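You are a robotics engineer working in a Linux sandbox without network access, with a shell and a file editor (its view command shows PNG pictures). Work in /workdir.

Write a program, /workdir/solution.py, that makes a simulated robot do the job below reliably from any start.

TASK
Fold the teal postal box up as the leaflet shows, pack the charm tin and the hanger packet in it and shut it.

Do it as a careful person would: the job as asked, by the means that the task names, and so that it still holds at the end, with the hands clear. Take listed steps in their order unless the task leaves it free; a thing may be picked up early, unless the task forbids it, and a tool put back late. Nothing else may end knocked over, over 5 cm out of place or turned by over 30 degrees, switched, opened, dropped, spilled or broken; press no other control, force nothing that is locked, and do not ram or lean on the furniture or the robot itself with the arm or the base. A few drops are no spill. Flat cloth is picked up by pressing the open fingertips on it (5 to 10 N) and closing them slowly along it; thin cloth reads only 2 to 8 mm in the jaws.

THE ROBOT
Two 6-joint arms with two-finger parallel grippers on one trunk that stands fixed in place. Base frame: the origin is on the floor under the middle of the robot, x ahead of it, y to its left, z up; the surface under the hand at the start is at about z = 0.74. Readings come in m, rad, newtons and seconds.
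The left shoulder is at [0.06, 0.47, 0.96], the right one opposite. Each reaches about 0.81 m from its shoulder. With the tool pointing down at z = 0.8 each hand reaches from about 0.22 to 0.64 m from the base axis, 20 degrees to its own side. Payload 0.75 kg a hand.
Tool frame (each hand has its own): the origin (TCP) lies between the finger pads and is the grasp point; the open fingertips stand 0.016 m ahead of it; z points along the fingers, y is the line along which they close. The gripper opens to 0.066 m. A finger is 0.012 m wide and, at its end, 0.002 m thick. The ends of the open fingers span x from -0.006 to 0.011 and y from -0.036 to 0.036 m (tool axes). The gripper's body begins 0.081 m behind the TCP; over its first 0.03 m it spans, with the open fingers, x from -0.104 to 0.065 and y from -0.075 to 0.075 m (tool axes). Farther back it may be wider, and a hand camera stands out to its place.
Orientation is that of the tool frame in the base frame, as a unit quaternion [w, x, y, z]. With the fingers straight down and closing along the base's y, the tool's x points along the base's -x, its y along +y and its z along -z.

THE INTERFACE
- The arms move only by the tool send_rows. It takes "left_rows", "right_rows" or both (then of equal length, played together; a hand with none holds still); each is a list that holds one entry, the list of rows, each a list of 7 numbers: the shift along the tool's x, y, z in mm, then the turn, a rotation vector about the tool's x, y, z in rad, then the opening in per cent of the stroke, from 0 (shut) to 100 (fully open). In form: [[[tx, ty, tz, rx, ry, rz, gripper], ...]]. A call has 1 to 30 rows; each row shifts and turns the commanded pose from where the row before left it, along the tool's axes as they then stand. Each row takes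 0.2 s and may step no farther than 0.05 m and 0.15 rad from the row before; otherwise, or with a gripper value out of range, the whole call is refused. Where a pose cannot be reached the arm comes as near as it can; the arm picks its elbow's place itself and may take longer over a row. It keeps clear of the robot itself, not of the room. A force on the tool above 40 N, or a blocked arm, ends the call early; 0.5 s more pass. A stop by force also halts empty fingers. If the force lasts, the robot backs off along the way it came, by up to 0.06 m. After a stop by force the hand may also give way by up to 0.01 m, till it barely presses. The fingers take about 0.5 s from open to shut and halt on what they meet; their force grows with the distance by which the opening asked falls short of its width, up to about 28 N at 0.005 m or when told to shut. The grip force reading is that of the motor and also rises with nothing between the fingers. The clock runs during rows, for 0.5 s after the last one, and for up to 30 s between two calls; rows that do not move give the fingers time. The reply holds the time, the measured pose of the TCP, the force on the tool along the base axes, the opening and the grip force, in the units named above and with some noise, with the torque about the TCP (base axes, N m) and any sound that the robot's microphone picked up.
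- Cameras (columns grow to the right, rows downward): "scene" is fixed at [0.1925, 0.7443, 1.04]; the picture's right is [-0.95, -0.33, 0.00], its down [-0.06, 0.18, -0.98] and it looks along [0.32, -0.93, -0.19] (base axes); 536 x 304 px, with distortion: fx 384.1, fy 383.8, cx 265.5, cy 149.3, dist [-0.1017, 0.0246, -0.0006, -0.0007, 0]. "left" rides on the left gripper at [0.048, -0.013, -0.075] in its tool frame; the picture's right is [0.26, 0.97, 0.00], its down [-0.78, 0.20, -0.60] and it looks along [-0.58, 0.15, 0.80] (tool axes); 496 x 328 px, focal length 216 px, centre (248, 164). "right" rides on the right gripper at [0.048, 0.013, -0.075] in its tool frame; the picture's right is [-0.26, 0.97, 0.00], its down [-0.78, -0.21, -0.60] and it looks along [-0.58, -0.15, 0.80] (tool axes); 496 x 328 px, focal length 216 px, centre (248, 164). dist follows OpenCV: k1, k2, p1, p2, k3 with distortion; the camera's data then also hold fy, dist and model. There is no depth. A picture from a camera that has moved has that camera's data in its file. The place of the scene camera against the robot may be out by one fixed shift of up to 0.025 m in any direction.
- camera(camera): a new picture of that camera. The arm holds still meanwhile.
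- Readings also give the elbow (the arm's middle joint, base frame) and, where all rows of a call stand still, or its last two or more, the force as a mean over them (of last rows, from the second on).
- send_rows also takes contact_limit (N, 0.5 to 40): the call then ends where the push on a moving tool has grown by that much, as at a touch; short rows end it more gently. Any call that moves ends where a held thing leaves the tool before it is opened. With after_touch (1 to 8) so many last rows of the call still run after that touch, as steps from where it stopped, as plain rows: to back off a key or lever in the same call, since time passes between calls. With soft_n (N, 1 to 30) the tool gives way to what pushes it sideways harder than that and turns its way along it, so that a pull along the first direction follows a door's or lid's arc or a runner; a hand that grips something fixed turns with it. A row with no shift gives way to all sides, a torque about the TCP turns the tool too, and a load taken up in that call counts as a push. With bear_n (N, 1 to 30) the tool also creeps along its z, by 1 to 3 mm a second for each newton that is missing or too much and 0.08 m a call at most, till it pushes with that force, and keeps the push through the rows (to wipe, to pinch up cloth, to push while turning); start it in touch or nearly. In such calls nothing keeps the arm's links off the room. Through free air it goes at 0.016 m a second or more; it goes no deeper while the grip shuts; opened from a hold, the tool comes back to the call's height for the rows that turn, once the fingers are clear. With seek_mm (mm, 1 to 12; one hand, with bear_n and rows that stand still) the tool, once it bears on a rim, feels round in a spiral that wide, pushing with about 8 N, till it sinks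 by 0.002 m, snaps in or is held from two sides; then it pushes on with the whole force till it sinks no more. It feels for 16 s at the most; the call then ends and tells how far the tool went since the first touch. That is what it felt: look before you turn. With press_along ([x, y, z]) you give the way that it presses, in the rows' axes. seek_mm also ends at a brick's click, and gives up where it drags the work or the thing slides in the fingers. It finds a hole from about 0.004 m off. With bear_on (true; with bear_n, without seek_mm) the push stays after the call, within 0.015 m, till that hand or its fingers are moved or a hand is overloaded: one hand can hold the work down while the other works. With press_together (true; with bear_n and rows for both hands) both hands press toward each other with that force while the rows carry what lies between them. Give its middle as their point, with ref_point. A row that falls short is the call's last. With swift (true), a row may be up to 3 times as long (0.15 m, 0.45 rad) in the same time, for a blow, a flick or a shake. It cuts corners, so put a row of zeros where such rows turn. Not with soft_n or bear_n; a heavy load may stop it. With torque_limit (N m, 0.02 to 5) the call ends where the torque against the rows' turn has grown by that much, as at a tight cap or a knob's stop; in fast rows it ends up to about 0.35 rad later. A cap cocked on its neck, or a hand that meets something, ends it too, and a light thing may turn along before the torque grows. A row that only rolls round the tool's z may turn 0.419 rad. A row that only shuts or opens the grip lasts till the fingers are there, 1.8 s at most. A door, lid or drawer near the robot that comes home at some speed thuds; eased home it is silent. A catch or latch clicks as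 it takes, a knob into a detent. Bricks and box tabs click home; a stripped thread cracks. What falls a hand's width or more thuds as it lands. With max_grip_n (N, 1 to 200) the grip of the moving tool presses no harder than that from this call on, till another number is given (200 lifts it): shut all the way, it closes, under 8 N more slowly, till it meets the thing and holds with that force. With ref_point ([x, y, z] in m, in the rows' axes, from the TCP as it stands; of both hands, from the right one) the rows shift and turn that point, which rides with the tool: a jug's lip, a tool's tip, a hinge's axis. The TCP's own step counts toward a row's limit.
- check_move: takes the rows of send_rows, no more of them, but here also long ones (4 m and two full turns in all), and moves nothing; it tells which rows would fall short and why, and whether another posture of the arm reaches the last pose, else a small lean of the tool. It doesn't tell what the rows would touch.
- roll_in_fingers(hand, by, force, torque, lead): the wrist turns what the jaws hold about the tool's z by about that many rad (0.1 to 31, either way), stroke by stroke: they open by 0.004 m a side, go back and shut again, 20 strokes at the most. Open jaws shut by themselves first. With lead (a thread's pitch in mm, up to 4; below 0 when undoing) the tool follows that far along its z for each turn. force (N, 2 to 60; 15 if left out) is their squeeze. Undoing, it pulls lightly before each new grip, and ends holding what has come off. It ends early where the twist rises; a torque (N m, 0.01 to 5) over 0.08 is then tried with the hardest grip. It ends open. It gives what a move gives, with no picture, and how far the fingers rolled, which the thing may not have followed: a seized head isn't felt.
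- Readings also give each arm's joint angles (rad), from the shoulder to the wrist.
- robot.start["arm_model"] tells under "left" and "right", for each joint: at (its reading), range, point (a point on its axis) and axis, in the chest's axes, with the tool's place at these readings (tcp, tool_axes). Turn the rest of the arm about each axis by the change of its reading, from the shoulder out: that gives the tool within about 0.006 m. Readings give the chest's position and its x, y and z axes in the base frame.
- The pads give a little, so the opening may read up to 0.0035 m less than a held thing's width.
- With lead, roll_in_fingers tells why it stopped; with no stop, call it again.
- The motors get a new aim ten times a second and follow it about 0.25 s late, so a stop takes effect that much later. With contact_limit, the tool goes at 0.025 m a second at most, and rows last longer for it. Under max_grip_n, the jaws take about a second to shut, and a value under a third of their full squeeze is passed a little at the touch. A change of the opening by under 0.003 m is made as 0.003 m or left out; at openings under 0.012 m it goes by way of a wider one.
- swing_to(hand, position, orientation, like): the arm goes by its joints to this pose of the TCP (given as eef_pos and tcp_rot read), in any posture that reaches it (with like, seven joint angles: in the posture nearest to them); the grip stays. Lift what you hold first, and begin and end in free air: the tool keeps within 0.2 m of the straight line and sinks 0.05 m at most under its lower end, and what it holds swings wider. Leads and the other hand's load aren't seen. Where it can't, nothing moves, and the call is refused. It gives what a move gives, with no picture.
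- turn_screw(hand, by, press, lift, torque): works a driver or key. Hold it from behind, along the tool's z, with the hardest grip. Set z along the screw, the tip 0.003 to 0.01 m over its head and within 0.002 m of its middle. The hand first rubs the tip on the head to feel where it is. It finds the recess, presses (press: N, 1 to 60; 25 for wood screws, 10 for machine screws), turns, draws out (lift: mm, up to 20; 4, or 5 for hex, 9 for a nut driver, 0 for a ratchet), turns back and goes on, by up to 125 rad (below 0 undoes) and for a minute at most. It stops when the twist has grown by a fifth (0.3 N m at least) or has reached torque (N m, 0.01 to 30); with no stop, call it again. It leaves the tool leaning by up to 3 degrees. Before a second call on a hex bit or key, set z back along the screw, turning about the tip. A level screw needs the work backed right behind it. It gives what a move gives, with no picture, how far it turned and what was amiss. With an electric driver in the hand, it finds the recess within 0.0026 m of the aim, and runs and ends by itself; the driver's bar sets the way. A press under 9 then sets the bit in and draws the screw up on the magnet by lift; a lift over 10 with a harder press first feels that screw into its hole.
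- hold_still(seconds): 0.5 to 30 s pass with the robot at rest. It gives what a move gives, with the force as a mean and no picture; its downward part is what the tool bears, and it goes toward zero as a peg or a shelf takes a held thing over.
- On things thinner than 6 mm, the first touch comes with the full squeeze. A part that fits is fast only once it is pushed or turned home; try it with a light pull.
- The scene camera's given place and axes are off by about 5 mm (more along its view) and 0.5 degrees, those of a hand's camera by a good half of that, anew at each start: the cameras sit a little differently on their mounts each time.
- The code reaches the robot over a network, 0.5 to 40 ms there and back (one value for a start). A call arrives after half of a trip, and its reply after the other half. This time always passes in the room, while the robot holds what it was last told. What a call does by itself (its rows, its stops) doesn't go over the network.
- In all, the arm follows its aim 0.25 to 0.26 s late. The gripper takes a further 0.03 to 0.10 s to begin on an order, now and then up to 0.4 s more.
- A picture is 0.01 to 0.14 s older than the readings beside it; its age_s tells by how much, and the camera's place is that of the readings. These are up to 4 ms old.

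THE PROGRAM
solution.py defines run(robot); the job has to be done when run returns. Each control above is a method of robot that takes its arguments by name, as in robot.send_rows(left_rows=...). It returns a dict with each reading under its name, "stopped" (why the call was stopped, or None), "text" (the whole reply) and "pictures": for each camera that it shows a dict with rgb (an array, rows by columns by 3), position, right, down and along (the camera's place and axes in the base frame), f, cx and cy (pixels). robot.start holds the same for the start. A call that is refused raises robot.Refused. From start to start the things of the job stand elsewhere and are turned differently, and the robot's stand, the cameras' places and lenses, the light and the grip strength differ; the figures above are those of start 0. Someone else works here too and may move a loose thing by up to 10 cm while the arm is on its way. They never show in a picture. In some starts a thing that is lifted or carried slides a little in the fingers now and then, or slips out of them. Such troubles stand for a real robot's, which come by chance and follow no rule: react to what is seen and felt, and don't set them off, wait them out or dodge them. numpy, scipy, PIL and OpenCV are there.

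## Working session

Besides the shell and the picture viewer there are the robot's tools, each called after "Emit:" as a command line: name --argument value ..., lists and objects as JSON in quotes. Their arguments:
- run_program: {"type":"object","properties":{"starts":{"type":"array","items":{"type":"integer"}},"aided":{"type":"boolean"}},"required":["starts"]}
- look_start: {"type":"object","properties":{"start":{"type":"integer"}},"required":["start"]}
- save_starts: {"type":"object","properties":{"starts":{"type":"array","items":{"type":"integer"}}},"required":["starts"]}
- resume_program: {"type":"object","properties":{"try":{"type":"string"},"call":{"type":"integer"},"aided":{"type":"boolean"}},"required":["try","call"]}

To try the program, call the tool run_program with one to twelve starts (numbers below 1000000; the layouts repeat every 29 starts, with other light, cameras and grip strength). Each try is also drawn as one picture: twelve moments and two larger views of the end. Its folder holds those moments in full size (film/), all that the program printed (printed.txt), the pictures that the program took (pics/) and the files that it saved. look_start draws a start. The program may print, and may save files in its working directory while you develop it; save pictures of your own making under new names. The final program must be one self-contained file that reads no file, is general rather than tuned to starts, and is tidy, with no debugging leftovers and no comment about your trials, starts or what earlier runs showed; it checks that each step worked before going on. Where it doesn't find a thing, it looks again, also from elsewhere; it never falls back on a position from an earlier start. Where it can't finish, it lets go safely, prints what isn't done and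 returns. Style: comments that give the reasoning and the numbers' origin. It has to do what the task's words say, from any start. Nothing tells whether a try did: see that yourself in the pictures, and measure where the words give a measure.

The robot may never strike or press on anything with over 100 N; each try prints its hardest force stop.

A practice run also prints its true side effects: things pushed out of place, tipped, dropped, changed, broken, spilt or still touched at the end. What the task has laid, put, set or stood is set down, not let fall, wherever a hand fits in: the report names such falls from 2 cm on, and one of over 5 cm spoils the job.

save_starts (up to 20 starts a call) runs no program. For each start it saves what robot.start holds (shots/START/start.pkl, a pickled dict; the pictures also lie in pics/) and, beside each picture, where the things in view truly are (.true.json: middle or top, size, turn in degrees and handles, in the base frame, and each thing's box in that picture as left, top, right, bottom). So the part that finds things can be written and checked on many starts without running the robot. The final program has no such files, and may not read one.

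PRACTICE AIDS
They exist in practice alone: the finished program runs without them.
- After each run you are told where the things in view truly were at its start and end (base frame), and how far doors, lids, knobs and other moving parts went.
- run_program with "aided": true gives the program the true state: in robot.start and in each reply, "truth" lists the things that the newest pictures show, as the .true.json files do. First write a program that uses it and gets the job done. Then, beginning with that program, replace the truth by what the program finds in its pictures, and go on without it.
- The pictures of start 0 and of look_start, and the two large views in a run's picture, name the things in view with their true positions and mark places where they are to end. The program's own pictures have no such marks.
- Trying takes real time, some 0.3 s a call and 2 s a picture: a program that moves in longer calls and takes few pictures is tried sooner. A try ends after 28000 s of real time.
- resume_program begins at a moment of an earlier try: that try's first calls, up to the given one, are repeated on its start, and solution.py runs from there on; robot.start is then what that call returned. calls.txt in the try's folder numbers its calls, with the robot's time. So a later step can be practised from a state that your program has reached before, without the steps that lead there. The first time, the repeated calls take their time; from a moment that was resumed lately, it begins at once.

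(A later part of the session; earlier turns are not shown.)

```bash
cd /workdir; wc -l src/*.py; cat mk.sh; cat tmp/e.py; ls runs | tail -8
```

```text
   111 src/a_base.py
   184 src/b_model.py
   269 src/c_see.py
   159 src/c_table.py
   233 src/d_rig.py
    43 src/e_room.py
   173 src/f_work.py
   398 src/g_fold.py
    85 src/h_shift.py
   103 src/i_look.py
   134 src/i_pack.py
    86 src/j_job.py
   141 src/z_dev.py
  2119 total
cd /workdir; cat src/[a-y]_*.py src/z_dev.py "$@" > solution.py; python3 -c "import ast;ast.parse(open('solution.py').read())"
def run(robot):
    LOUD[0]=2;STEPS[0]=7;whole(robot,'062_start10/ck_133.pkl')
061_start1
061_start21
061_start27
061_start3
061_start6
061_start7
062_start10
063_start10
```

```bash
cd /workdir; cat src/g_fold.py
```

```text
# ---------------------------------------------------------------- folding
class Arc:
    """Poses of the open gripper whose outer finger follows a panel round its crease."""

    def __init__(self, box, name, edge, side, width, lean_along, camera):
        R, t = box.frames()[PANELS[name].parent]
        self.centre, self.out = t + R @ PANELS[name].hinge, R @ PANELS[name].outward
        self.along = np.cross(self.out, Z) * np.sign(np.cross(self.out, Z) @ side)
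        self.edge, self.width, self.floor = edge, width, 0.0
        self.upright = rot(np.cross(Z, self.along), lean_along) @ frame(-Z, x=self.along * camera)

    def radial(self, angle):
        return self.out * np.cos(np.radians(angle)) + Z * np.sin(np.radians(angle))

    def pose(self, angle, radius, lean, along=0.0):
        """The pad's end at this place round the crease, its lowest corner level with the panel's underside."""
        R = rot(np.cross(Z, self.out), lean) @ self.upright
        end = finger(self.width, np.sign(R[:, 1] @ self.out))[:4] @ R.T
        lead = end.mean(0)
        lead = lead + self.out * ((end - lead) @ self.out).min() + Z * (end - lead)[:, 2].min()
        point = self.centre + self.along * along + self.radial(angle) * radius + Z * (self.floor - CARD / 2)
        return point - lead, R


class Folding(Work):
    def touch_down(self, hand, arc, lean, along):
        """Set the finger on the table just outside the panel's edge and note how high the table feels."""
        rig = self.rig
        arc.floor = 0.004
        rig.move({hand: arc.pose(0, arc.edge + 0.008, lean, along)}, 0.012)
        rig.settle(hand, tries=1)
        arc.floor, rig.arms[hand].push = 0.0, -Z * 9
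        rig.move({hand: arc.pose(0, arc.edge + 0.008, lean, along)}, 0.002)
        arc.floor = rig.error(hand)[2]

    def lift(self, hand, arc, radius, leans, along, angles, preload):
        """Raise a panel by its edge, which the finger's pad presses toward the crease."""
        rig = self.rig
        rig.bear({hand: -Z * 5 - arc.out * preload, self.other(hand): -Z * 24 + arc.out * preload / 2})
        along += rig.error(hand) @ arc.along
        self.note("loaded", [hand])
        angles = np.linspace(*angles, int(np.radians(angles[1] - angles[0]) * radius / 0.003) + 2)
        rig.play({hand: [arc.pose(a, radius, lean, along) for a, lean in zip(angles, np.linspace(*leans, len(angles)))]},
                 pushes={hand: [arc.radial(a + 90) * 3 - arc.radial(a) * preload for a in angles]})
        self.note("lifted", [hand])
        if rig.error(hand) @ arc.out < -0.015:
            raise Setback("the finger has slipped off the card's edge")

    def get_under(self, hand, arc, lean, along, depth, hold):
        """The lid's hand presses the raised lid flat, which rocks the rest of the blank off the table. The finger
        slides under the panel's edge, and the lid's hand goes over to hold the floor down."""
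        rig, holder = self.rig, self.lid_hand
        rock = tip_pose(self.at(0, 140, 2.8), hold[1])
        self.approach({hand: arc.pose(0, arc.edge + 0.008, lean, along), holder: rock}, {hand: arc.width, holder: 0.0})
        self.touch_down(hand, arc, lean, along)
        self.hold(holder, rock, 14)
        self.note("rocked")
        rig.arms[hand].push = -Z * 5 - arc.out * 6
        rig.move({hand: arc.pose(0, arc.edge - depth, lean, along)}, 0.002)
        rig.bear({hand: -Z * 8 - arc.out * 2})
        self.note("under", [hand])
        self.release(holder, 0.03)
        rig.move({holder: (hold[0] + Z * 0.035, hold[1])})
        self.note("let go", [hand])
        self.hold(holder, hold, 20)
        self.note("held")

    def fold_side(self, tag, top=160):
        rig, name, hand, holder = self.rig, "side" + tag, self.front_hand, self.lid_hand
        a, first, ears = (1 if tag == self.far else -1), self.box[name], ["fear" + tag, "bear" + tag]
        marks = (0, 0.047, 24), (90, 0.032, 20), (top, 0.032, 20)

        def arc_of(option):
            return Arc(self.box, name, 0.039, self.own(hand), 0.06, *option)

        def stages(option):
            return [(arc_of(option).pose(*mark, 0.015), self.box.copy(**{name: mark[0]}), 0.06) for mark in marks]

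        option = self.choose(product((30, 20, 38), (-1, 1)),
                             lambda o: self.clearance(hand, stages(o), self.flat_panels() + [name] + ears), 0.005)
        arc = arc_of(option)
        hold = self.plan_hold(holder, [(10 * a, 30), (0, 42)], stages(option))
        if first < 25:
            self.get_under(hand, arc, 24, 0.015, 0.005, hold)
            self.lift(hand, arc, 0.035, (24, 20), 0.015, (0, 36), 8)
        else:
            entry = arc.pose(first - 25, 0.045, 20, 0.015)
            self.approach({hand: entry, holder: hold}, {hand: arc.width, holder: 0.0})
            self.hold(holder, hold, 22)
            rig.move({hand: entry}, 0.012)
        angles = np.linspace(45 if first < 25 else first - 15, top, 16)
        rig.play({hand: [arc.pose(t, 0.032, 20, 0.015) for t in angles]},
                 pushes={hand: [arc.radial(t + 90) * 4 for t in angles]})
        for _ in range(3):
            short = -rig.error(hand) @ arc.radial(top + 80)
            self.note("short", [hand])
            if short < 0.002:
                break
            rig.bear({hand: arc.radial(top + 80) * (np.linalg.norm(rig.arms[hand].push) + 3)})
        rig.call("hold_still", seconds=10)
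        self.note("over", [hand])
        rig.bear({hand: np.zeros(3), holder: -Z * 10})
        rig.move({hand: [arc.pose(135, 0.038, 20, 0.015), arc.pose(105, 0.055, 20, 0.015)]}, 0.008)
        self.box = self.box.copy(**{name: 0.59 * top}, **dict.fromkeys(ears, -40))
        self.withdraw(*HANDS)

    def fold_ear(self, end, tag, top=152):
        rig, name, side = self.rig, end + tag, "side" + tag
        hand = self.front_hand if end == "fear" else self.lid_hand
        holder, a, v = self.other(hand), (1 if tag == self.far else -1), (1 if end == "bear" else -1)
        first = self.box[name]

        def stage(camera, angle, wall=None):
            wall = np.interp(angle, (first, 30), (self.box[side], 88)) if wall is None else wall
            box = self.box.copy(**{name: angle, side: wall})
            R = frame(-Z, x=camera * box.copy(**{name: max(angle, 0)}).frames()[name][0] @ PANELS[name].outward)
            return tip_pose(box.on(name, self.flip * a * 96, v * 88), R), box, 0.0

        camera = self.choose((1, -1), lambda c: self.clearance(
            hand, [stage(c, t) for t in np.linspace(first, top, 6)], [name, side]), 0.02)
        start = stage(camera, first)
        path = [stage(camera, t) for t in np.linspace(max(first, 0), top, 21)]
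        hold = self.plan_hold(holder, [(0, -72 * v), (0, -40 * v)], [start] + path[::4])
        self.approach({hand: start[0], holder: hold}, {hand: 0.04, holder: 0.0})
        self.hold(holder, hold, 16)
        rig.move({hand: start[0]}, 0.012)
        rig.settle(hand, tries=2)
        if first < 0:
            rig.play({hand: [stage(camera, t)[0] for t in np.linspace(first, 0, 8)]}, {hand: np.linspace(0.03, 0.012, 8)})
        rig.grip(hand, 0.0, max_grip_n=12)
        self.note("pinch %.1f" % (rig.width(hand) * 1e3), [hand])
        n = len(path) // 3
        for part in (path[:n], path[n:2 * n], path[2 * n:]):
            rig.play({hand: [pose for pose, _, _ in part]}, pushes={hand: [box.frames()[name][0][:, 2] * 3 for _, box, _ in part]})
            self.note("ear", [hand])
        rig.call("hold_still", seconds=6)
        rig.arms[hand].push = np.zeros(3)
        rig.play({hand: [stage(camera, t, 90)[0] for t in np.linspace(top, 90, 10)]})
        self.note("back", [hand])
        rig.grip(hand, 0.016)
        self.box[name] = self.box[side] = 90
        self.withdraw(*HANDS)

    def raise_front(self):
        rig, hand, holder = self.rig, self.front_hand, self.lid_hand

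        def arc_of(option):
            return Arc(self.box, "front", 0.0828, X, 0.04, *option)

        def stages(option):
            return [(arc_of(option).pose(t, r, 35), self.box.copy(front=min(t, 90)), 0.04)
                    for t, r in ((0, 0.09), (60, 0.07), (100, 0.07))]

        option = self.choose(product((0, 12, -12), (-1, 1)),
                             lambda o: self.clearance(hand, stages(o), ["base", "front", "top", "inner"]), 0.005)
        arc = arc_of(option)
        hold = self.plan_hold(holder, [(0, 30), (0, 40)], stages(option))
        self.get_under(hand, arc, 35, 0.0, 0.012, hold)
        angles = np.linspace(5, 100, 26)
        rig.play({hand: [arc.pose(t, 0.07, np.interp(t, (0, 35), (35, 28))) for t in angles]},
                 pushes={hand: [arc.radial(t + 90) * 3 for t in angles]})
        self.note("front", [hand])
        rig.call("hold_still", seconds=6)
        rig.arms[hand].push = np.zeros(3)
        rig.move({hand: [arc.pose(75, 0.075, 28), arc.pose(50, 0.09, 28), arc.pose(50, 0.125, 28)]}, 0.012)
        self.box = self.box.copy(front=51, top=10, inner=2)
        self.withdraw(*HANDS)

    def straddle(self, roll, front=90):
        """Pose and opening that put the inner finger on the inner wall and the outer one behind the front wall."""
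        top = min(roll - min(roll / 5, 10), 92)
        box = self.box.copy(front=front, top=top, inner=roll - top)
        R = self.stance(0, -np.interp(roll, (60, 110), (25, 0)), (-1, 0))
        inner = int(np.sign(R[:, 1] @ self.dir(0, 1)))
        tip = tip_of(touching(box, "inner", (0, -127), R, 0.0, (inner,)))
        wall = self.at(0, -55.6 - np.interp(roll, (75, 120), (5, 0)), 0)
        width = np.clip((tip - wall) @ self.dir(0, 1) / abs(R[:, 1] @ self.dir(0, 1)), 0.0 if roll > 90 else 0.04, STROKE)
        return tip_pose(tip, R, width, inner), width, box

    def roll_over(self):
        rig, hand, holder = self.rig, self.front_hand, self.lid_hand
        rolled, front = self.box["top"] + self.box["inner"], self.box["front"]
        marks = [(rolled, front - 15), (rolled, min(front + 15, 88)), (max(rolled, 40), 88)]
        marks += [(roll, 90) for roll in (60, 80, 100, 115, 130) if roll > rolled + 10]
        stages = [self.straddle(*mark) for mark in marks]
        hold = self.plan_hold(holder, [(0, 30), (0, 40)], [(pose, box, width) for pose, width, box in stages[:5]])
        (p, R), width, _ = stages[0]
        self.approach({hand: (p + Z * 0.04, R), holder: hold}, {hand: width, holder: 0.0})
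        self.hold(holder, hold, 20)
        rig.move({hand: (p, R)}, 0.012)
        for (roll, _), (pose, width, box) in list(zip(marks, stages))[1:]:
            normal = box.frames()["inner"][0][:, 2]
            if roll > 95 and rig.arms[holder].push.any():
                self.withdraw(holder)
            rig.arms[hand].push = normal * 3 if roll < 95 else Z * normal[2] * 8
            rig.move({hand: pose}, 0.004, widths={hand: width})
            self.note("r%d" % roll, [hand])
            if np.linalg.norm(rig.error(hand)) > 0.015:
                raise Setback("the inner wall doesn't roll over")
        self.press_tabs()

    def press_tabs(self):
        """Pinch the inner wall to the front wall and press it down till its two tabs click into their slots."""
        rig, hand = self.rig, self.front_hand
        p, R = self.straddle(180)[0]
        rig.arms[hand].push, rig.clicks = np.zeros(3), 0
        rig.move({hand: (p + Z * 0.006, R)}, widths={hand: 0.0}, rows=5, max_grip_n=200)
        self.note("pinch", [hand])
        for grip, force in ((6, 14), (6, 22), (6, 27), (10, 32), (4, 32), (15, 32)):
            if rig.clicks < 2:
                rig.grip(hand, 0.0, max_grip_n=grip)
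                rig.bear({hand: -Z * force})
                self.note("tabs", [hand])
        rig.bear({hand: np.zeros(3)})
        rig.grip(hand, 0.03 if rig.clicks else STROKE)
        self.box["front"], self.box["top"], self.box["inner"] = (90, 82, 98) if rig.clicks else (59, 60, 60)
        self.withdraw(*HANDS)

    def set_lid(self):
        """Lift the lid once by the flap's end: its crease keeps some 10 degrees, so that fingers fit under it."""
        rig, hand, holder = self.rig, self.lid_hand, self.front_hand

        def arc_of(option):
            return Arc(self.box, "back", 0.167, X, 0.04, *option)

        def stages(option):
            return [(arc_of(option).pose(t, 0.17, 5 + t / 5), self.box.copy(back=t), 0.04) for t in (0, 32)]

        option = self.choose(product((0, 12, -12), (-1, 1)), lambda o: self.clearance(hand, stages(o), self.flat_panels()), 0.005)
        arc = arc_of(option)
        hold = self.plan_hold(holder, [(0, 10), (0, 25)], stages(option))
        self.approach({hand: arc.pose(0, 0.175, 5), holder: hold}, {hand: arc.width, holder: 0.0})
        self.hold(holder, hold, 20)
        self.touch_down(hand, arc, 5, 0.0)
        rig.arms[hand].push = -Z * 8 - arc.out * 10
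        rig.move({hand: arc.pose(0, arc.edge, 5)}, 0.002)
        self.lift(hand, arc, arc.edge, (5, 12), 0.0, (0, 32), 12)
        rig.call("hold_still", seconds=3)
        rig.bear({hand: np.zeros(3), holder: -Z * 18})
        rig.move({hand: [arc.pose(32, arc.edge + 0.012, 5), arc.pose(16, arc.edge + 0.014, 5)]}, 0.012)
        self.box["lid"] = 10
        self.withdraw(*HANDS)

    def rocked(self):
        """The box with its lid pressed flat on the table: the tray, light as it is, rocks up by the creases' set."""
        box = self.box.copy()
        box.x[3:5] = -box.dir(1, 0, 0)[:2] * np.radians(box["lid"] + box["back"])
        box.x[:3] += self.box.copy(lid=0, back=0).on("lid", 0, 93.1) - box.on("lid", 0, 93.1)
        return box

    def fold_leaf(self, name, top=172):
        """Fold a wing or the flap over onto the lid, which the other hand presses flat on the table."""
        rig, hand, holder = self.rig, self.lid_hand, self.front_hand
        u = np.sign(PANELS[name].outward[0])
        flat = self.rocked()

        def stage(option, angle):
            outward, camera = option
            if name == "flap":
                point = self.flip * 28, np.interp(angle, (20, 60), (214, 216))
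                lean, width = np.interp(angle, (30, 120), (55, 35)), np.interp(angle, (30, 80, 135, top), (0.06, 0.03, 0.03, 0.01))
            else:
                point = u * np.interp(angle, (30, 80, 130, 160), (99, 95, 95, 97)), 158
                lean, width = np.interp(angle, (40, 110), (57, 42)), np.interp(angle, (40, 120), (STROKE, 0.0))
            swing = rot(Z, -u * np.interp(angle, (50, 120), (outward, 0)))
            R = swing @ self.stance(0, lean, (camera, 0))
            box = flat.copy(**{name: angle})
            return touching(box, name, point, R, width, self.lower_finger(R)), box, width

        first = 24
        option = self.choose(product((20, 12, 5, 0), (-1, 1)), lambda o: self.clearance(
            hand, [stage(o, t) for t in np.linspace(first, top, 6)], ["lid", name]), 0.003)
        path = [stage(option, t) for t in np.linspace(first, top, 21)]
        places = [(-28, 150), (-28, 142)] if name == "flap" else [(self.flip * u * 5, 120), (self.flip * u * -8, 120)]
        hold = self.plan_hold(holder, places, path[::4], ("lid",))
        (under, R), _, width = path[0]
        under[2] = TABLE + lowest(R, width) + 0.001
        behind = under - unit(R[:, 2] * [1, 1, 0]) * 0.02
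        self.approach({hand: (behind, R), holder: hold}, {hand: width, holder: 0.0})
        rig.move({hand: (behind + Z * 0.004, R)}, 0.012)
        rig.settle(hand, tries=2)
        rig.move({hand: (under, R)}, 0.004)
        self.note("under", [hand])
        rig.move({holder: (hold[0] + Z * 0.016, hold[1])})
        self.hold(holder, hold, 27)
        self.note("held")
        poses, boxes, widths = zip(*path)
        rig.follow(hand, poses, widths, [box.frames()[name][0][:, 2] for box in boxes], 8 if name == "flap" else 6)
        self.note("leaf")
        rig.call("hold_still", seconds=8)
        rig.arms[hand].push = np.zeros(3)
        poses, _, widths = zip(*(stage(option, t) for t in np.linspace(top, 80, 8)))
        rig.play({hand: list(poses)}, {hand: widths})
        self.box[name] = 0.58 * top
        self.release(holder, 0.02)
        self.withdraw(*HANDS)

    def raise_back(self, top=50):
        rig, hand, holder = self.rig, self.lid_hand, self.front_hand

        def stage(camera, angle):
            box = self.box.copy(back=angle, lid=np.interp(angle, (0, 6, 12, 25), (self.box["lid"], 21, 30, 38)))
            R = self.stance(0, np.interp(angle, (12, 45), (55, 38)), (camera, 0))
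            width = np.interp(angle, (0, 45), (STROKE, 0.055))
            return touching(box, "lid", (0, np.interp(angle, (0, 20), (176, 168))), R, width, self.lower_finger(R)), box, width

        angles = np.r_[0, 3, 6, 9, np.linspace(12, top, 8)]
        camera = self.choose((-1, 1), lambda c: self.clearance(hand, [stage(c, t) for t in angles[::2]], ("lid", "flap")))
        path = [stage(camera, t) for t in angles]
        hold = self.plan_hold(holder, [(0, 5), (0, -5)], path[::3] + path[-1:])
        (under, R), _, width = path[0]
        under[2] = TABLE + lowest(R, width) + 0.001
        behind = under + self.dir(0, 1) * 0.025
        self.approach({hand: (behind, R), holder: hold}, {hand: width, holder: 0.0})
        self.hold(holder, hold, 18)
        rig.move({hand: (behind + Z * 0.004, R)}, 0.012)
        rig.settle(hand, tries=2)
        rig.move({hand: (under, R)}, 0.004)
        poses, boxes, widths = zip(*path)
        rig.follow(hand, poses, widths, [box.frames()["lid"][0][:, 2] for box in boxes], 2)
        rig.call("hold_still", seconds=6)
        rig.arms[hand].push = np.zeros(3)
        p, R = poses[-1]
        rig.move({hand: (p + self.dir(0, 1) * 0.11, R)}, 0.012)
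        self.box["back"], self.box["lid"] = 21, 22
        self.withdraw(*HANDS)

    def shut(self):
        rig, hand, holder = self.rig, self.lid_hand, self.front_hand
        first = self.box["back"] + self.box["lid"]

        def stage(camera, total, flap=self.box["flap"]):
            back = np.interp(total, (first, 130), (self.box["back"], 90))
            box = self.box.copy(back=back, lid=total - back, flap=flap)
            R = self.stance(0, np.interp(total, (70, 110, 160), (58, 46, 30)), (camera, 0))
            return touching(box, "lid", (0, 150), R, 0.0, (-1, 1)), box, 0.0

        def push(totals, force):
            poses, boxes, widths = zip(*(stage(camera, t) for t in totals))
            rig.follow(hand, poses, widths, [box.frames()["lid"][0][:, 2] for box in boxes], force)

        totals = np.linspace(first, 145, 17)
        camera = self.choose((-1, 1), lambda c: self.clearance(hand, [stage(c, t) for t in np.linspace(first, 180, 7)], ("lid", "flap")))
        path = [stage(camera, t) for t in totals]
        others = cKDTree(np.vstack([hand_points(pose, 0.0) for pose, _, _ in path[::3]]))

        def nest(option):
            return tip_pose(self.at(0, -54.5, 38), self.stance(0, -option[0], (option[1], 0)))

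        hold = nest(self.choose(product((45, 50), (-1, 1)), lambda o: self.clearance(
            holder, [(nest(o), box, 0.011) for _, box, _ in path[::4]], ("front", "top", "inner"), others)))
        R = hold[1]
        start = path[0][0]
        behind = start[0] + self.dir(0, 1) * 0.07, start[1]
        self.approach({hand: behind, holder: hold}, {hand: 0.0, holder: 0.011})
        rig.move({hand: behind, holder: (hold[0] + Z * 0.012, R)}, 0.012)
        rig.settle(holder)
        rig.move({holder: (hold[0] - Z * 0.003, R)}, 0.003)
        rig.bear({holder: -Z * 16})
        rig.bear({holder: -Z * 18 + self.dir(0, 1) * 4})
        self.note("nest")
        rig.move({hand: start}, 0.012)
        push(totals, 2)
        self.note("half")

        def horn(v, w, lean):
            R = self.stance(0, -lean, (np.sign(hold[1][:, 0] @ self.dir(1, 0)), 0))
            return tip_pose(self.at(0, v, w), R, 0.03, *self.lower_finger(R))

        def together(pose, total, force):
            lid, box, _ = stage(camera, total)
            rig.arms[holder].push = self.dir(0, 1) * force
            rig.arms[hand].push = box.frames()["lid"][0][:, 2] * 3 - self.dir(0, 1) * force / 2
            rig.move({holder: pose, hand: lid}, 0.003)
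            self.note("tuck", [holder, hand])

        rig.bear({holder: np.zeros(3)})
        rig.move({holder: [(hold[0] - R[:, 2] * 0.015, R), horn(-64, 62, 28)]}, 0.008, widths={holder: 0.03})
        rig.settle(holder, tries=2)
        self.note("over")
        together(horn(-52, 54, 27), 145, 1)
        together(horn(-39, 46, 26), 145, 4)
        together(horn(-39, 28, 36), 156, 4)
        push(np.linspace(158, 166, 3), 5)
        self.note("in", [holder, hand])
        rig.arms[holder].push = np.zeros(3)
        rig.arms[hand].push = -Z * 6 - self.dir(0, 1) * 2
        p, R = rig.arms[holder].aim
        rig.move({holder: (p - R[:, 2] * 0.035, R), hand: stage(camera, 171)[0]}, 0.005)
        self.note("off", [holder, hand])
        push(np.linspace(174, 181, 3), 5)
        self.note("down")
        rig.call("hold_still", seconds=3)
        self.box["back"], self.box["lid"], self.box["flap"] = 87, 93, 86
        self.release(hand, 0.02)
        self.withdraw(*HANDS)
```

```bash
cd /workdir; cat src/f_work.py
```

```text
# ---------------------------------------------------------------- what all steps share
class Work:
    def __init__(self, rig):
        self.rig, self.things = rig, things_to_pack()
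        self.box = self.site = self.carried = None
        self.middle = 0.0

    def orient(self, yaw):
        """Fix which arm works at the lid and which at the front; everything after this is mirror-symmetric."""
        self.flip = 1 if np.cos(yaw) > 0 else -1
        self.lid_hand, self.front_hand = HANDS[::self.flip]
        self.far, self.near = "RL"[::self.flip]

    def at(self, a, v, w):
        return self.box.at(self.flip * a, v, w)

    def dir(self, a, v, w=0):
        return self.box.dir(self.flip * a, v, w)

    def local(self, p):
        return self.box.local(p) * [self.flip, 1, 1]

    def stance(self, lean_a, lean_v, camera):
        """Fingers down, the wrist leaning by these degrees along a and v, the camera facing this way (a, v)."""
        return frame(-self.dir(np.tan(np.radians(lean_a)), np.tan(np.radians(lean_v)), 1), x=self.dir(*camera))

    def other(self, hand):
        return HANDS[hand == "left"]

    def own(self, hand):
        return self.dir(0, 1 if hand == self.lid_hand else -1)

    def lower_finger(self, R):
        return (int(np.sign(R[:, 1] @ self.dir(0, 1))),)

    def flat_panels(self):
        frames = self.box.frames()
        return [n for n, (R, t) in frames.items() if (t + PANELS[n].corners @ R.T)[:, 2].max() < TABLE + 0.008]

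    def placed(self, x, lid_y):
        """The box as it is, lying along y with its floor's middle at x and lid_y toward the lid's hand."""
        box = self.box.copy()
        box.x[[0, 1, 5]] = x, self.middle + self.flip * lid_y, np.pi * (self.flip < 0)
        return box

    def room(self, hand, pose, width=0.0):
        """How much room the arm has in this pose, in m; a joint's margin of 0.1 rad counts as 0.01 m."""
        asked = fk(hand, ik(hand, *pose)[0] - self.rig.eyes.offsets(hand))
        points = hand_points(pose, width)
        low = points[points[:, 2] < TABLE + 0.04]
        return min(joint_margin(hand, asked) / 10, gap_to_stand(hand_points(asked, width)) - 0.017, gap_to_stand(points),
                   self.site.gap_to_leaflet(points),
                   *(t.gap(low) for t in self.things if len(low) and t.place is not None and t is not self.carried))

    def clearance(self, hand, stages, touches=(), others=None):
        """The least room over the stages (pose, box, opening): to joint ends, stand, table, box and the other hand's points."""
        least = np.inf
        for (a, _, _), (b, _, _) in zip(stages, stages[1:]):
            poses = [between(a, b, s) for s in np.linspace(0, 1, 6)]
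            jump = np.abs(np.diff([ik(hand, *pose)[0] for pose in poses], axis=0)).max()
            least = min(least, (1 - jump) / 10, *(joint_margin(hand, pose) / 10 for pose in poses))
        for pose, box, width in stages:
            if least < -0.01:
                break
            body, fingers = (pose[0] + part @ pose[1].T for part in (BODY_SKIN, finger_skin(width)))
            least = min(least, self.room(hand, pose, width), body[:, 2].min() - TABLE - 0.005)
            if least > -0.01:
                least = min(least, gap_to_box(body, box) - 0.005, gap_to_box(fingers, box, touches) + 0.002)
            if least > -0.01 and others is not None:
                least = min(least, others.query(np.vstack([body, fingers]))[0].min() - 0.015)
        return least

    def choose(self, options, judge, enough=0.01):
        """The first option that leaves enough room, else the one that leaves most."""
        best = -np.inf, None
        for option in options:
            score = judge(option)
            if score > best[0]:
                best = score, option
            if score >= enough:
                break
        self.chosen(*best)
        if best[0] < -0.006:
            raise Setback("no room for the hand")
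        return best[1]

    def chosen(self, score, option):
        pass

    def note(self, tag, hands=HANDS):
        pass

    def aside(self, hand, pose):
        """A waiting place on the arm's own side, clear of the box and the leaflet."""
        p, R = pose
        side = -SIGN[hand]
        p = vec(np.clip(p[0], 0.33, 0.42), self.middle + side * max(0.16, side * (p[1] - self.middle)), max(p[2], TABLE + 0.12))
        while gap_to_box(hand_points((p, R), STROKE), self.box) < 0.02:
            p = p + Z * 0.01
        return p - self.site.leaflet[1] * max(0, 0.03 - self.site.gap_to_leaflet(hand_points((p, R), STROKE))), R

    def withdraw(self, *hands):
        """Straight up out of the box, then toward the arm's own side."""
        rig, ways = self.rig, {}
        for h in hands:
            rig.arms[h].push = np.zeros(3)
            p, R = rig.arms[h].aim
            up = p + Z * max(0, TABLE + 0.08 - p[2])
            waiting = self.aside(h, (up, R))
            ways[h] = [(p + (up - p) * 0.1, R), (up, R), waiting if joint_margin(h, waiting) > 0.05 else (up + Z * 0.04, R)]
        rig.move(ways)

    def approach(self, poses, widths):
        """From the arm's own side to just over these poses; the other hand gets out of the way."""
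        rig = self.rig
        waiting = {h: self.aside(h, poses.get(h, rig.arms[h].aim)) for h in HANDS}
        rig.travel(waiting, widths, max_grip_n=200)
        rig.move({h: (vec(p[0], p[1], max(p[2] + 0.02, TABLE + 0.08)), R) for h, (p, R) in poses.items()})
        self.glance(poses)

    def recover(self):
        """Let go of whatever is held or pressed and get the hands clear."""
        rig = self.rig
        for _ in range(3):
            try:
                for h in HANDS:
                    rig.arms[h].aim, rig.arms[h].push = (rig.pose(h)[0], rig.arms[h].aim[1]), np.zeros(3)
                    if rig.width(h) > rig.arms[h].width + 0.0015:
                        rig.grip(h, min(rig.width(h) + 0.025, STROKE))
                rig.move({h: (arm.aim[0] - arm.aim[1][:, 2] * 0.02, arm.aim[1]) for h, arm in rig.arms.items()}, 0.005)
                self.withdraw(*HANDS)
                break
            except Stopped:
                continue
        self.carried = None

    def press(self, hand, point, R, width, force):
        """Come down on point, feel its true height and bear on it."""
        rig, arm = self.rig, self.rig.arms[hand]
        drop = lowest(R, width) - lowest_of_tip(R)
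        rig.move({hand: tip_pose(point + Z * (drop + 0.005), R)}, 0.012, widths={hand: width})
        rig.settle(hand, tries=1)
        rig.move({hand: tip_pose(point + Z * (drop - 0.003), R)}, 0.003)
        rig.bear({hand: -Z * min(force, 9)})
        arm.push = -Z * force
        rig.move({hand: (arm.aim[0] + Z * min(rig.error(hand)[2], 0.004), R)}, rows=2)

    def release(self, hand, rise=0.03):
        arm = self.rig.arms[hand]
        arm.push = np.zeros(3)
        self.rig.move({hand: (arm.aim[0] + Z * 0.004, arm.aim[1])}, rows=2)
        self.rig.move({hand: (arm.aim[0] + Z * rise, arm.aim[1])})

    def hold(self, hand, pose, force):
        self.press(hand, tip_of(pose), pose[1], 0.0, force)

    def plan_hold(self, hand, places, stages, touches=None):
        """Where and how this hand bears on a flat panel, clear of the box in all its states and of the other hand."""
        own = 1 if hand == self.lid_hand else -1
        boxes = [box for _, box, _ in stages]
        others = cKDTree(np.vstack([hand_points(pose, width) for pose, _, width in stages]))

        def pose_of(option):
            place, lean_v, lean_a, camera = option
            R = self.stance(lean_a, own * lean_v, (np.sin(np.radians(camera)), own * np.cos(np.radians(camera))))
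            return tip_pose(self.at(*place, 2.8), R)

        def judge(option):
            return self.clearance(hand, [(pose_of(option), box, 0.0) for box in boxes], touches or self.flat_panels(), others)

        return pose_of(self.choose(product(places, (35, 25, 45, 15), (0, 15, -15), (-90, 90, 0, -45, 45, 180)), judge))
```

```bash
cd /workdir; cat src/a_base.py src/b_model.py
```

```text
from functools import lru_cache
from itertools import permutations, product

import numpy as np
import cv2
from scipy.spatial.transform import Rotation, Slerp
from scipy.optimize import least_squares
from scipy import ndimage
from scipy.spatial import cKDTree

X, Y, Z = np.eye(3)
HANDS = ("left", "right")
SHOULDER = {"left": np.array([0.06, 0.47, 0.96]), "right": np.array([0.06, -0.47, 0.96])}
UPPER, FORE, HAND = 0.3058, 0.300, 0.1997
DOWN = np.diag([-1.0, 1.0, -1.0])


def vec(*a):
    return np.array(a, float)


def unit(a):
    return np.asarray(a, float) / np.linalg.norm(a)


def wrap(angle):
    return (angle + np.pi) % (2 * np.pi) - np.pi


def rot(axis, deg):
    return Rotation.from_rotvec(unit(axis) * np.radians(deg)).as_matrix()


def expm(rv):
    return cv2.Rodrigues(np.asarray(rv, float))[0]


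def logm(R):
    return Rotation.from_matrix(R).as_rotvec()


def from_quat(q):
    return Rotation.from_quat([q[1], q[2], q[3], q[0]]).as_matrix()


def to_quat(R):
    q = Rotation.from_matrix(R).as_quat()
    return [float(q[3]), float(q[0]), float(q[1]), float(q[2])]


def frame(z, x=None, y=None):
    z = unit(z)
    if x is not None:
        y = unit(np.cross(z, x))
    else:
        y = unit(y - z * np.dot(y, z))
    return np.column_stack([np.cross(y, z), y, z])


def ry(a):
    c, s = np.cos(a), np.sin(a)
    return np.array([[c, 0, s], [0, 1, 0], [-s, 0, c]])


def rz(a):
    c, s = np.cos(a), np.sin(a)
    return np.array([[c, -s, 0], [s, c, 0], [0, 0, 1]])


def rx(a):
    c, s = np.cos(a), np.sin(a)
    return np.array([[1, 0, 0], [0, c, -s], [0, s, c]])


SIGN = {"left": -1.0, "right": 1.0}
KNEE = 0.196


def fk(hand, q, full=False):
    s = SIGN[hand]
    A = rz(s * q[0])
    elbow = SHOULDER[hand] + A @ ry(q[1] + KNEE) @ Z * UPPER
    B = A @ ry(q[1] + q[2])
    wrist = elbow + B @ Z * FORE
    C = B @ rz(s * q[3]) @ ry(q[4])
    R = C @ rz(s * q[5])
    p = wrist + R[:, 2] * HAND
    if full:
        axes = np.array([s * Z, A[:, 1], A[:, 1], s * B[:, 2], C[:, 1], s * C[:, 2]])
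        pts = np.array([SHOULDER[hand], SHOULDER[hand], elbow, wrist, wrist, wrist])
        return p, R, axes, pts
    return p, R


def ik(hand, p, R, flip=False):
    s = SIGN[hand]
    w = p - R[:, 2] * HAND - SHOULDER[hand]
    d = np.linalg.norm(w)
    dd = min(d, UPPER + FORE - 1e-6)
    phi = np.arctan2(w[1], w[0])
    pitch = np.arctan2(np.hypot(w[0], w[1]), w[2])
    a = np.arccos((UPPER**2 + dd**2 - FORE**2) / (2 * UPPER * dd))
    b = np.arccos((FORE**2 + dd**2 - UPPER**2) / (2 * FORE * dd))
    q1 = pitch - a - KNEE
    q2 = pitch + b - q1
    W = (rz(phi) @ ry(q1 + q2)).T @ R
    q4 = np.arccos(np.clip(W[2, 2], -1, 1)) * (-1 if flip else 1)
    k = np.sign(q4) or 1
    q3 = np.arctan2(k * W[1, 2], k * W[0, 2])
    q5 = np.arctan2(k * W[2, 1], -k * W[2, 0])
    return vec(s * phi, q1, q2, s * q3, q4, s * q5), d


# ---------------------------------------------------------------- the box as a chain of panels
TABLE = 0.740
CARD = 0.0028


def _mirror(half):
    return half + [(-u, v) for u, v in half[::-1]]


def _panels():
    out = {"base": (None, (0, 0), (0, 1), _mirror([(76.5, -54.2), (76.5, 54.2)])),
           "front": ("base", (0, -54.2), (0, -1), _mirror([(77.5, -93.2), (77.5, -54.2)])),
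           "top": ("front", (0, -93.2), (0, -1), _mirror([(74, -99.9), (74, -93.2)])),
           "inner": ("top", (0, -99.9), (0, -1), _mirror([(71, -137), (74, -99.9)])),
           "back": ("base", (0, 54.2), (0, 1), _mirror([(76.5, 54.2), (76.5, 93.1)])),
           "lid": ("back", (0, 93.1), (0, 1), _mirror([(72, 93.1), (72, 191.1)])),
           "flap": ("lid", (0, 191.1), (0, 1), _mirror([(66.7, 191.1), (55.5, 221.3)]))}
    for tag, s in (("R", 1), ("L", -1)):
        def own(pts):
            return [(s * u, v) for u, v in pts[::s]]
        out["side" + tag] = ("base", (s * 76.5, 0), (s, 0),
                             own([(76.5, -50.7), (115.5, -50.7), (115.5, 50.7), (76.5, 50.7)]))
        out["fear" + tag] = ("side" + tag, (s * 96.7, -50.7), (0, -1),
                             own([(79.3, -100), (104, -100), (113.8, -81), (113.8, -50.7), (79.3, -50.7)]))
        out["bear" + tag] = ("side" + tag, (s * 96.7, 50.7), (0, 1),
                             own([(79.3, 50.7), (113.8, 50.7), (113.8, 78), (104, 97), (79.3, 97)]))
        out["wing" + tag] = ("lid", (s * 72, 142), (s, 0),
                             own([(72, 97), (80, 101.5), (89.5, 109.5), (103.8, 133), (103.8, 171.3), (72, 185)]))
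    return out


class Panel:
    def __init__(self, name, parent, hinge, outward, outline):
        self.name, self.parent = name, parent
        self.hinge = vec(*hinge, 0) / 1000
        self.outward = vec(*outward, 0)
        self.axis = np.cross(self.outward, Z)
        self.corners = np.array([(u, v, 0) for u, v in outline], float) / 1000
        along = np.roll(self.corners, -1, 0) - self.corners
        self.lengths = np.linalg.norm(along, axis=1)
        self.along = along / self.lengths[:, None]
        self.normals = np.cross(self.along, Z)


PANELS = {name: Panel(name, *data) for name, data in _panels().items()}
HINGES = [name for name in PANELS if name != "base"]


def lineage(name):
    return [] if name == "base" else lineage(PANELS[name].parent) + [name]


class Box:
    """Pose of the floor panel's middle (x, y, z, two small tilts, yaw) and the creases' angles."""

    def __init__(self, x, y, yaw):
        self.x = np.zeros(6 + len(HINGES))
        self.x[:6] = x, y, TABLE + CARD / 2, 0, 0, yaw

    def copy(self, **angles):
        other = Box(0, 0, 0)
        other.x = self.x.copy()
        for name, deg in angles.items():
            other[name] = deg
        return other

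    def __getitem__(self, name):
        return np.degrees(self.x[6 + HINGES.index(name)])

    def __setitem__(self, name, deg):
        self.x[6 + HINGES.index(name)] = np.radians(deg)

    @property
    def R(self):
        return expm(vec(self.x[3], self.x[4], 0)) @ rz(self.x[5])

    def at(self, u, v, w):
        """Base-frame point from millimetres along, across and above the table."""
        return vec(self.x[0], self.x[1], TABLE) + rz(self.x[5]) @ vec(u, v, w) / 1000

    def dir(self, u, v, w):
        return rz(self.x[5]) @ unit(vec(u, v, w))

    def local(self, p):
        return (np.asarray(p) - vec(self.x[0], self.x[1], TABLE)) @ rz(self.x[5]) * 1000

    def frames(self):
        out = {"base": (self.R, self.x[:3])}
        for name, angle in zip(HINGES, self.x[6:]):
            panel = PANELS[name]
            R, t = out[panel.parent]
            turn = expm(panel.axis * angle)
            out[name] = (R @ turn, t + R @ (panel.hinge - turn @ panel.hinge))
        return out

    def corners(self):
        return np.vstack([t + PANELS[name].corners @ R.T for name, (R, t) in self.frames().items()])

    def on(self, name, u, v, w=0):
        """Where the point (u, v) of the flat blank now is, w mm off the panel's inner face side."""
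        R, t = self.frames()[name]
        return t + R @ vec(u, v, w) / 1000

    def __str__(self):
        return "(%.4f %.4f %.1f) " % (self.x[0], self.x[1], np.degrees(self.x[5])) + " ".join(
            "%s=%.0f" % (n, self[n]) for n in HINGES if abs(self[n]) > 1.5)


def _edge_samples(step=0.005):
    rows = []
    for k, panel in enumerate(PANELS.values()):
        for a, d, n, length in zip(panel.corners, panel.along, panel.normals, panel.lengths):
            count = int(length / step)
            for s in (np.arange(count) + 0.5) / max(count, 1):
                rows.append([k, *(a + d * length * s), *d, *n])
    rows = np.array(rows)
    return rows[:, 0].astype(int), rows[:, 1:4], rows[:, 4:7], rows[:, 7:10]


EDGE_PANEL, EDGE_POINT, EDGE_ALONG, EDGE_OUT = _edge_samples()
MOVES = np.array([[hinge in lineage(name) for hinge in HINGES] for name in PANELS])


def cast(frames, origin, rays, grow=0.0):
    """Nearest panel along each ray (-1: none) and its distance in ray lengths."""
    best = np.full(len(rays), np.inf)
    which = np.full(len(rays), -1)
    for k, (name, (R, t)) in enumerate(frames.items()):
        panel = PANELS[name]
        o, d = (origin - t) @ R, rays @ R
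        normals = np.vstack([panel.normals, Z, -Z])
        limits = np.r_[(panel.normals * panel.corners).sum(1) + grow, CARD / 2, CARD / 2]
        rate = d @ normals.T
        rate[np.abs(rate) < 1e-9] = 1e-9
        s = (limits - normals @ o) / rate
        enter = np.where(rate < 0, s, -np.inf).max(1)
        leave = np.where(rate > 0, s, np.inf).min(1)
        hit = (enter < leave) & (enter > 0) & (enter < best)
        best[hit], which[hit] = enter[hit], k
    return which, best


# ---------------------------------------------------------------- the fingers
def finger(width, side, back=False):
    """Corners of one finger's tapering end in the tool frame; with back, of the whole finger."""
    pts = [(x, y, 16.1) for x in (-1.4, 8.1) for y in (0.1, 2.8)]
    pts += [(x, y, -30) for x in (-17.9, 17.9) for y in (4.55, 21.3)]
    if back:
        pts += [(x, y, -52) for x in (-22, 31) for y in (4.5, 25)]
        pts += [(x, y, -74) for x in (-20, 20) for y in (4.5, 25)]
    pts = np.array(pts) / 1000
    pts[:, 1] = side * (pts[:, 1] + width / 2)
    return pts


def cuboid(x, y, z):
    return np.array([(a, b, c) for a in x for b in y for c in z]) / 1000


HAND_BODY = [cuboid((-24, 24), (-75, 75), (-112, -74)), cuboid((-104, -20), (-30, 30), (-150, -100)),
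             cuboid((20, 65), (-28, 28), (-100, -68)), cuboid((-32, 32), (-35, 35), (-230, -110))]


def skin(corners, step=0.012):
    """Points all over a block whose eight corners are listed as cuboid lists them."""
    block = corners.reshape(2, 2, 2, 3)
    counts = [int(np.linalg.norm(np.diff(block, axis=k), axis=-1).max() / step) + 2 for k in range(3)]
    s = np.stack(np.meshgrid(*(np.linspace(0, 1, n) for n in counts)), -1).reshape(-1, 3)
    s = s[((s == 0) | (s == 1)).any(1)]
    return np.einsum("ni,nj,nk,ijkc->nc", *(np.column_stack([1 - t, t]) for t in s.T), block)


BODY_SKIN = np.vstack([skin(part) for part in HAND_BODY])


@lru_cache(maxsize=None)
def _shut_finger_skin(side, step):
    return np.vstack([skin(finger(0, side, True)[k:k + 8], step if k == 0 else 0.008) for k in (0, 4, 8)])


def finger_skin(width, sides=(-1, 1), step=0.006):
    return np.vstack([_shut_finger_skin(s, step) + Y * s * width / 2 for s in sides])
```

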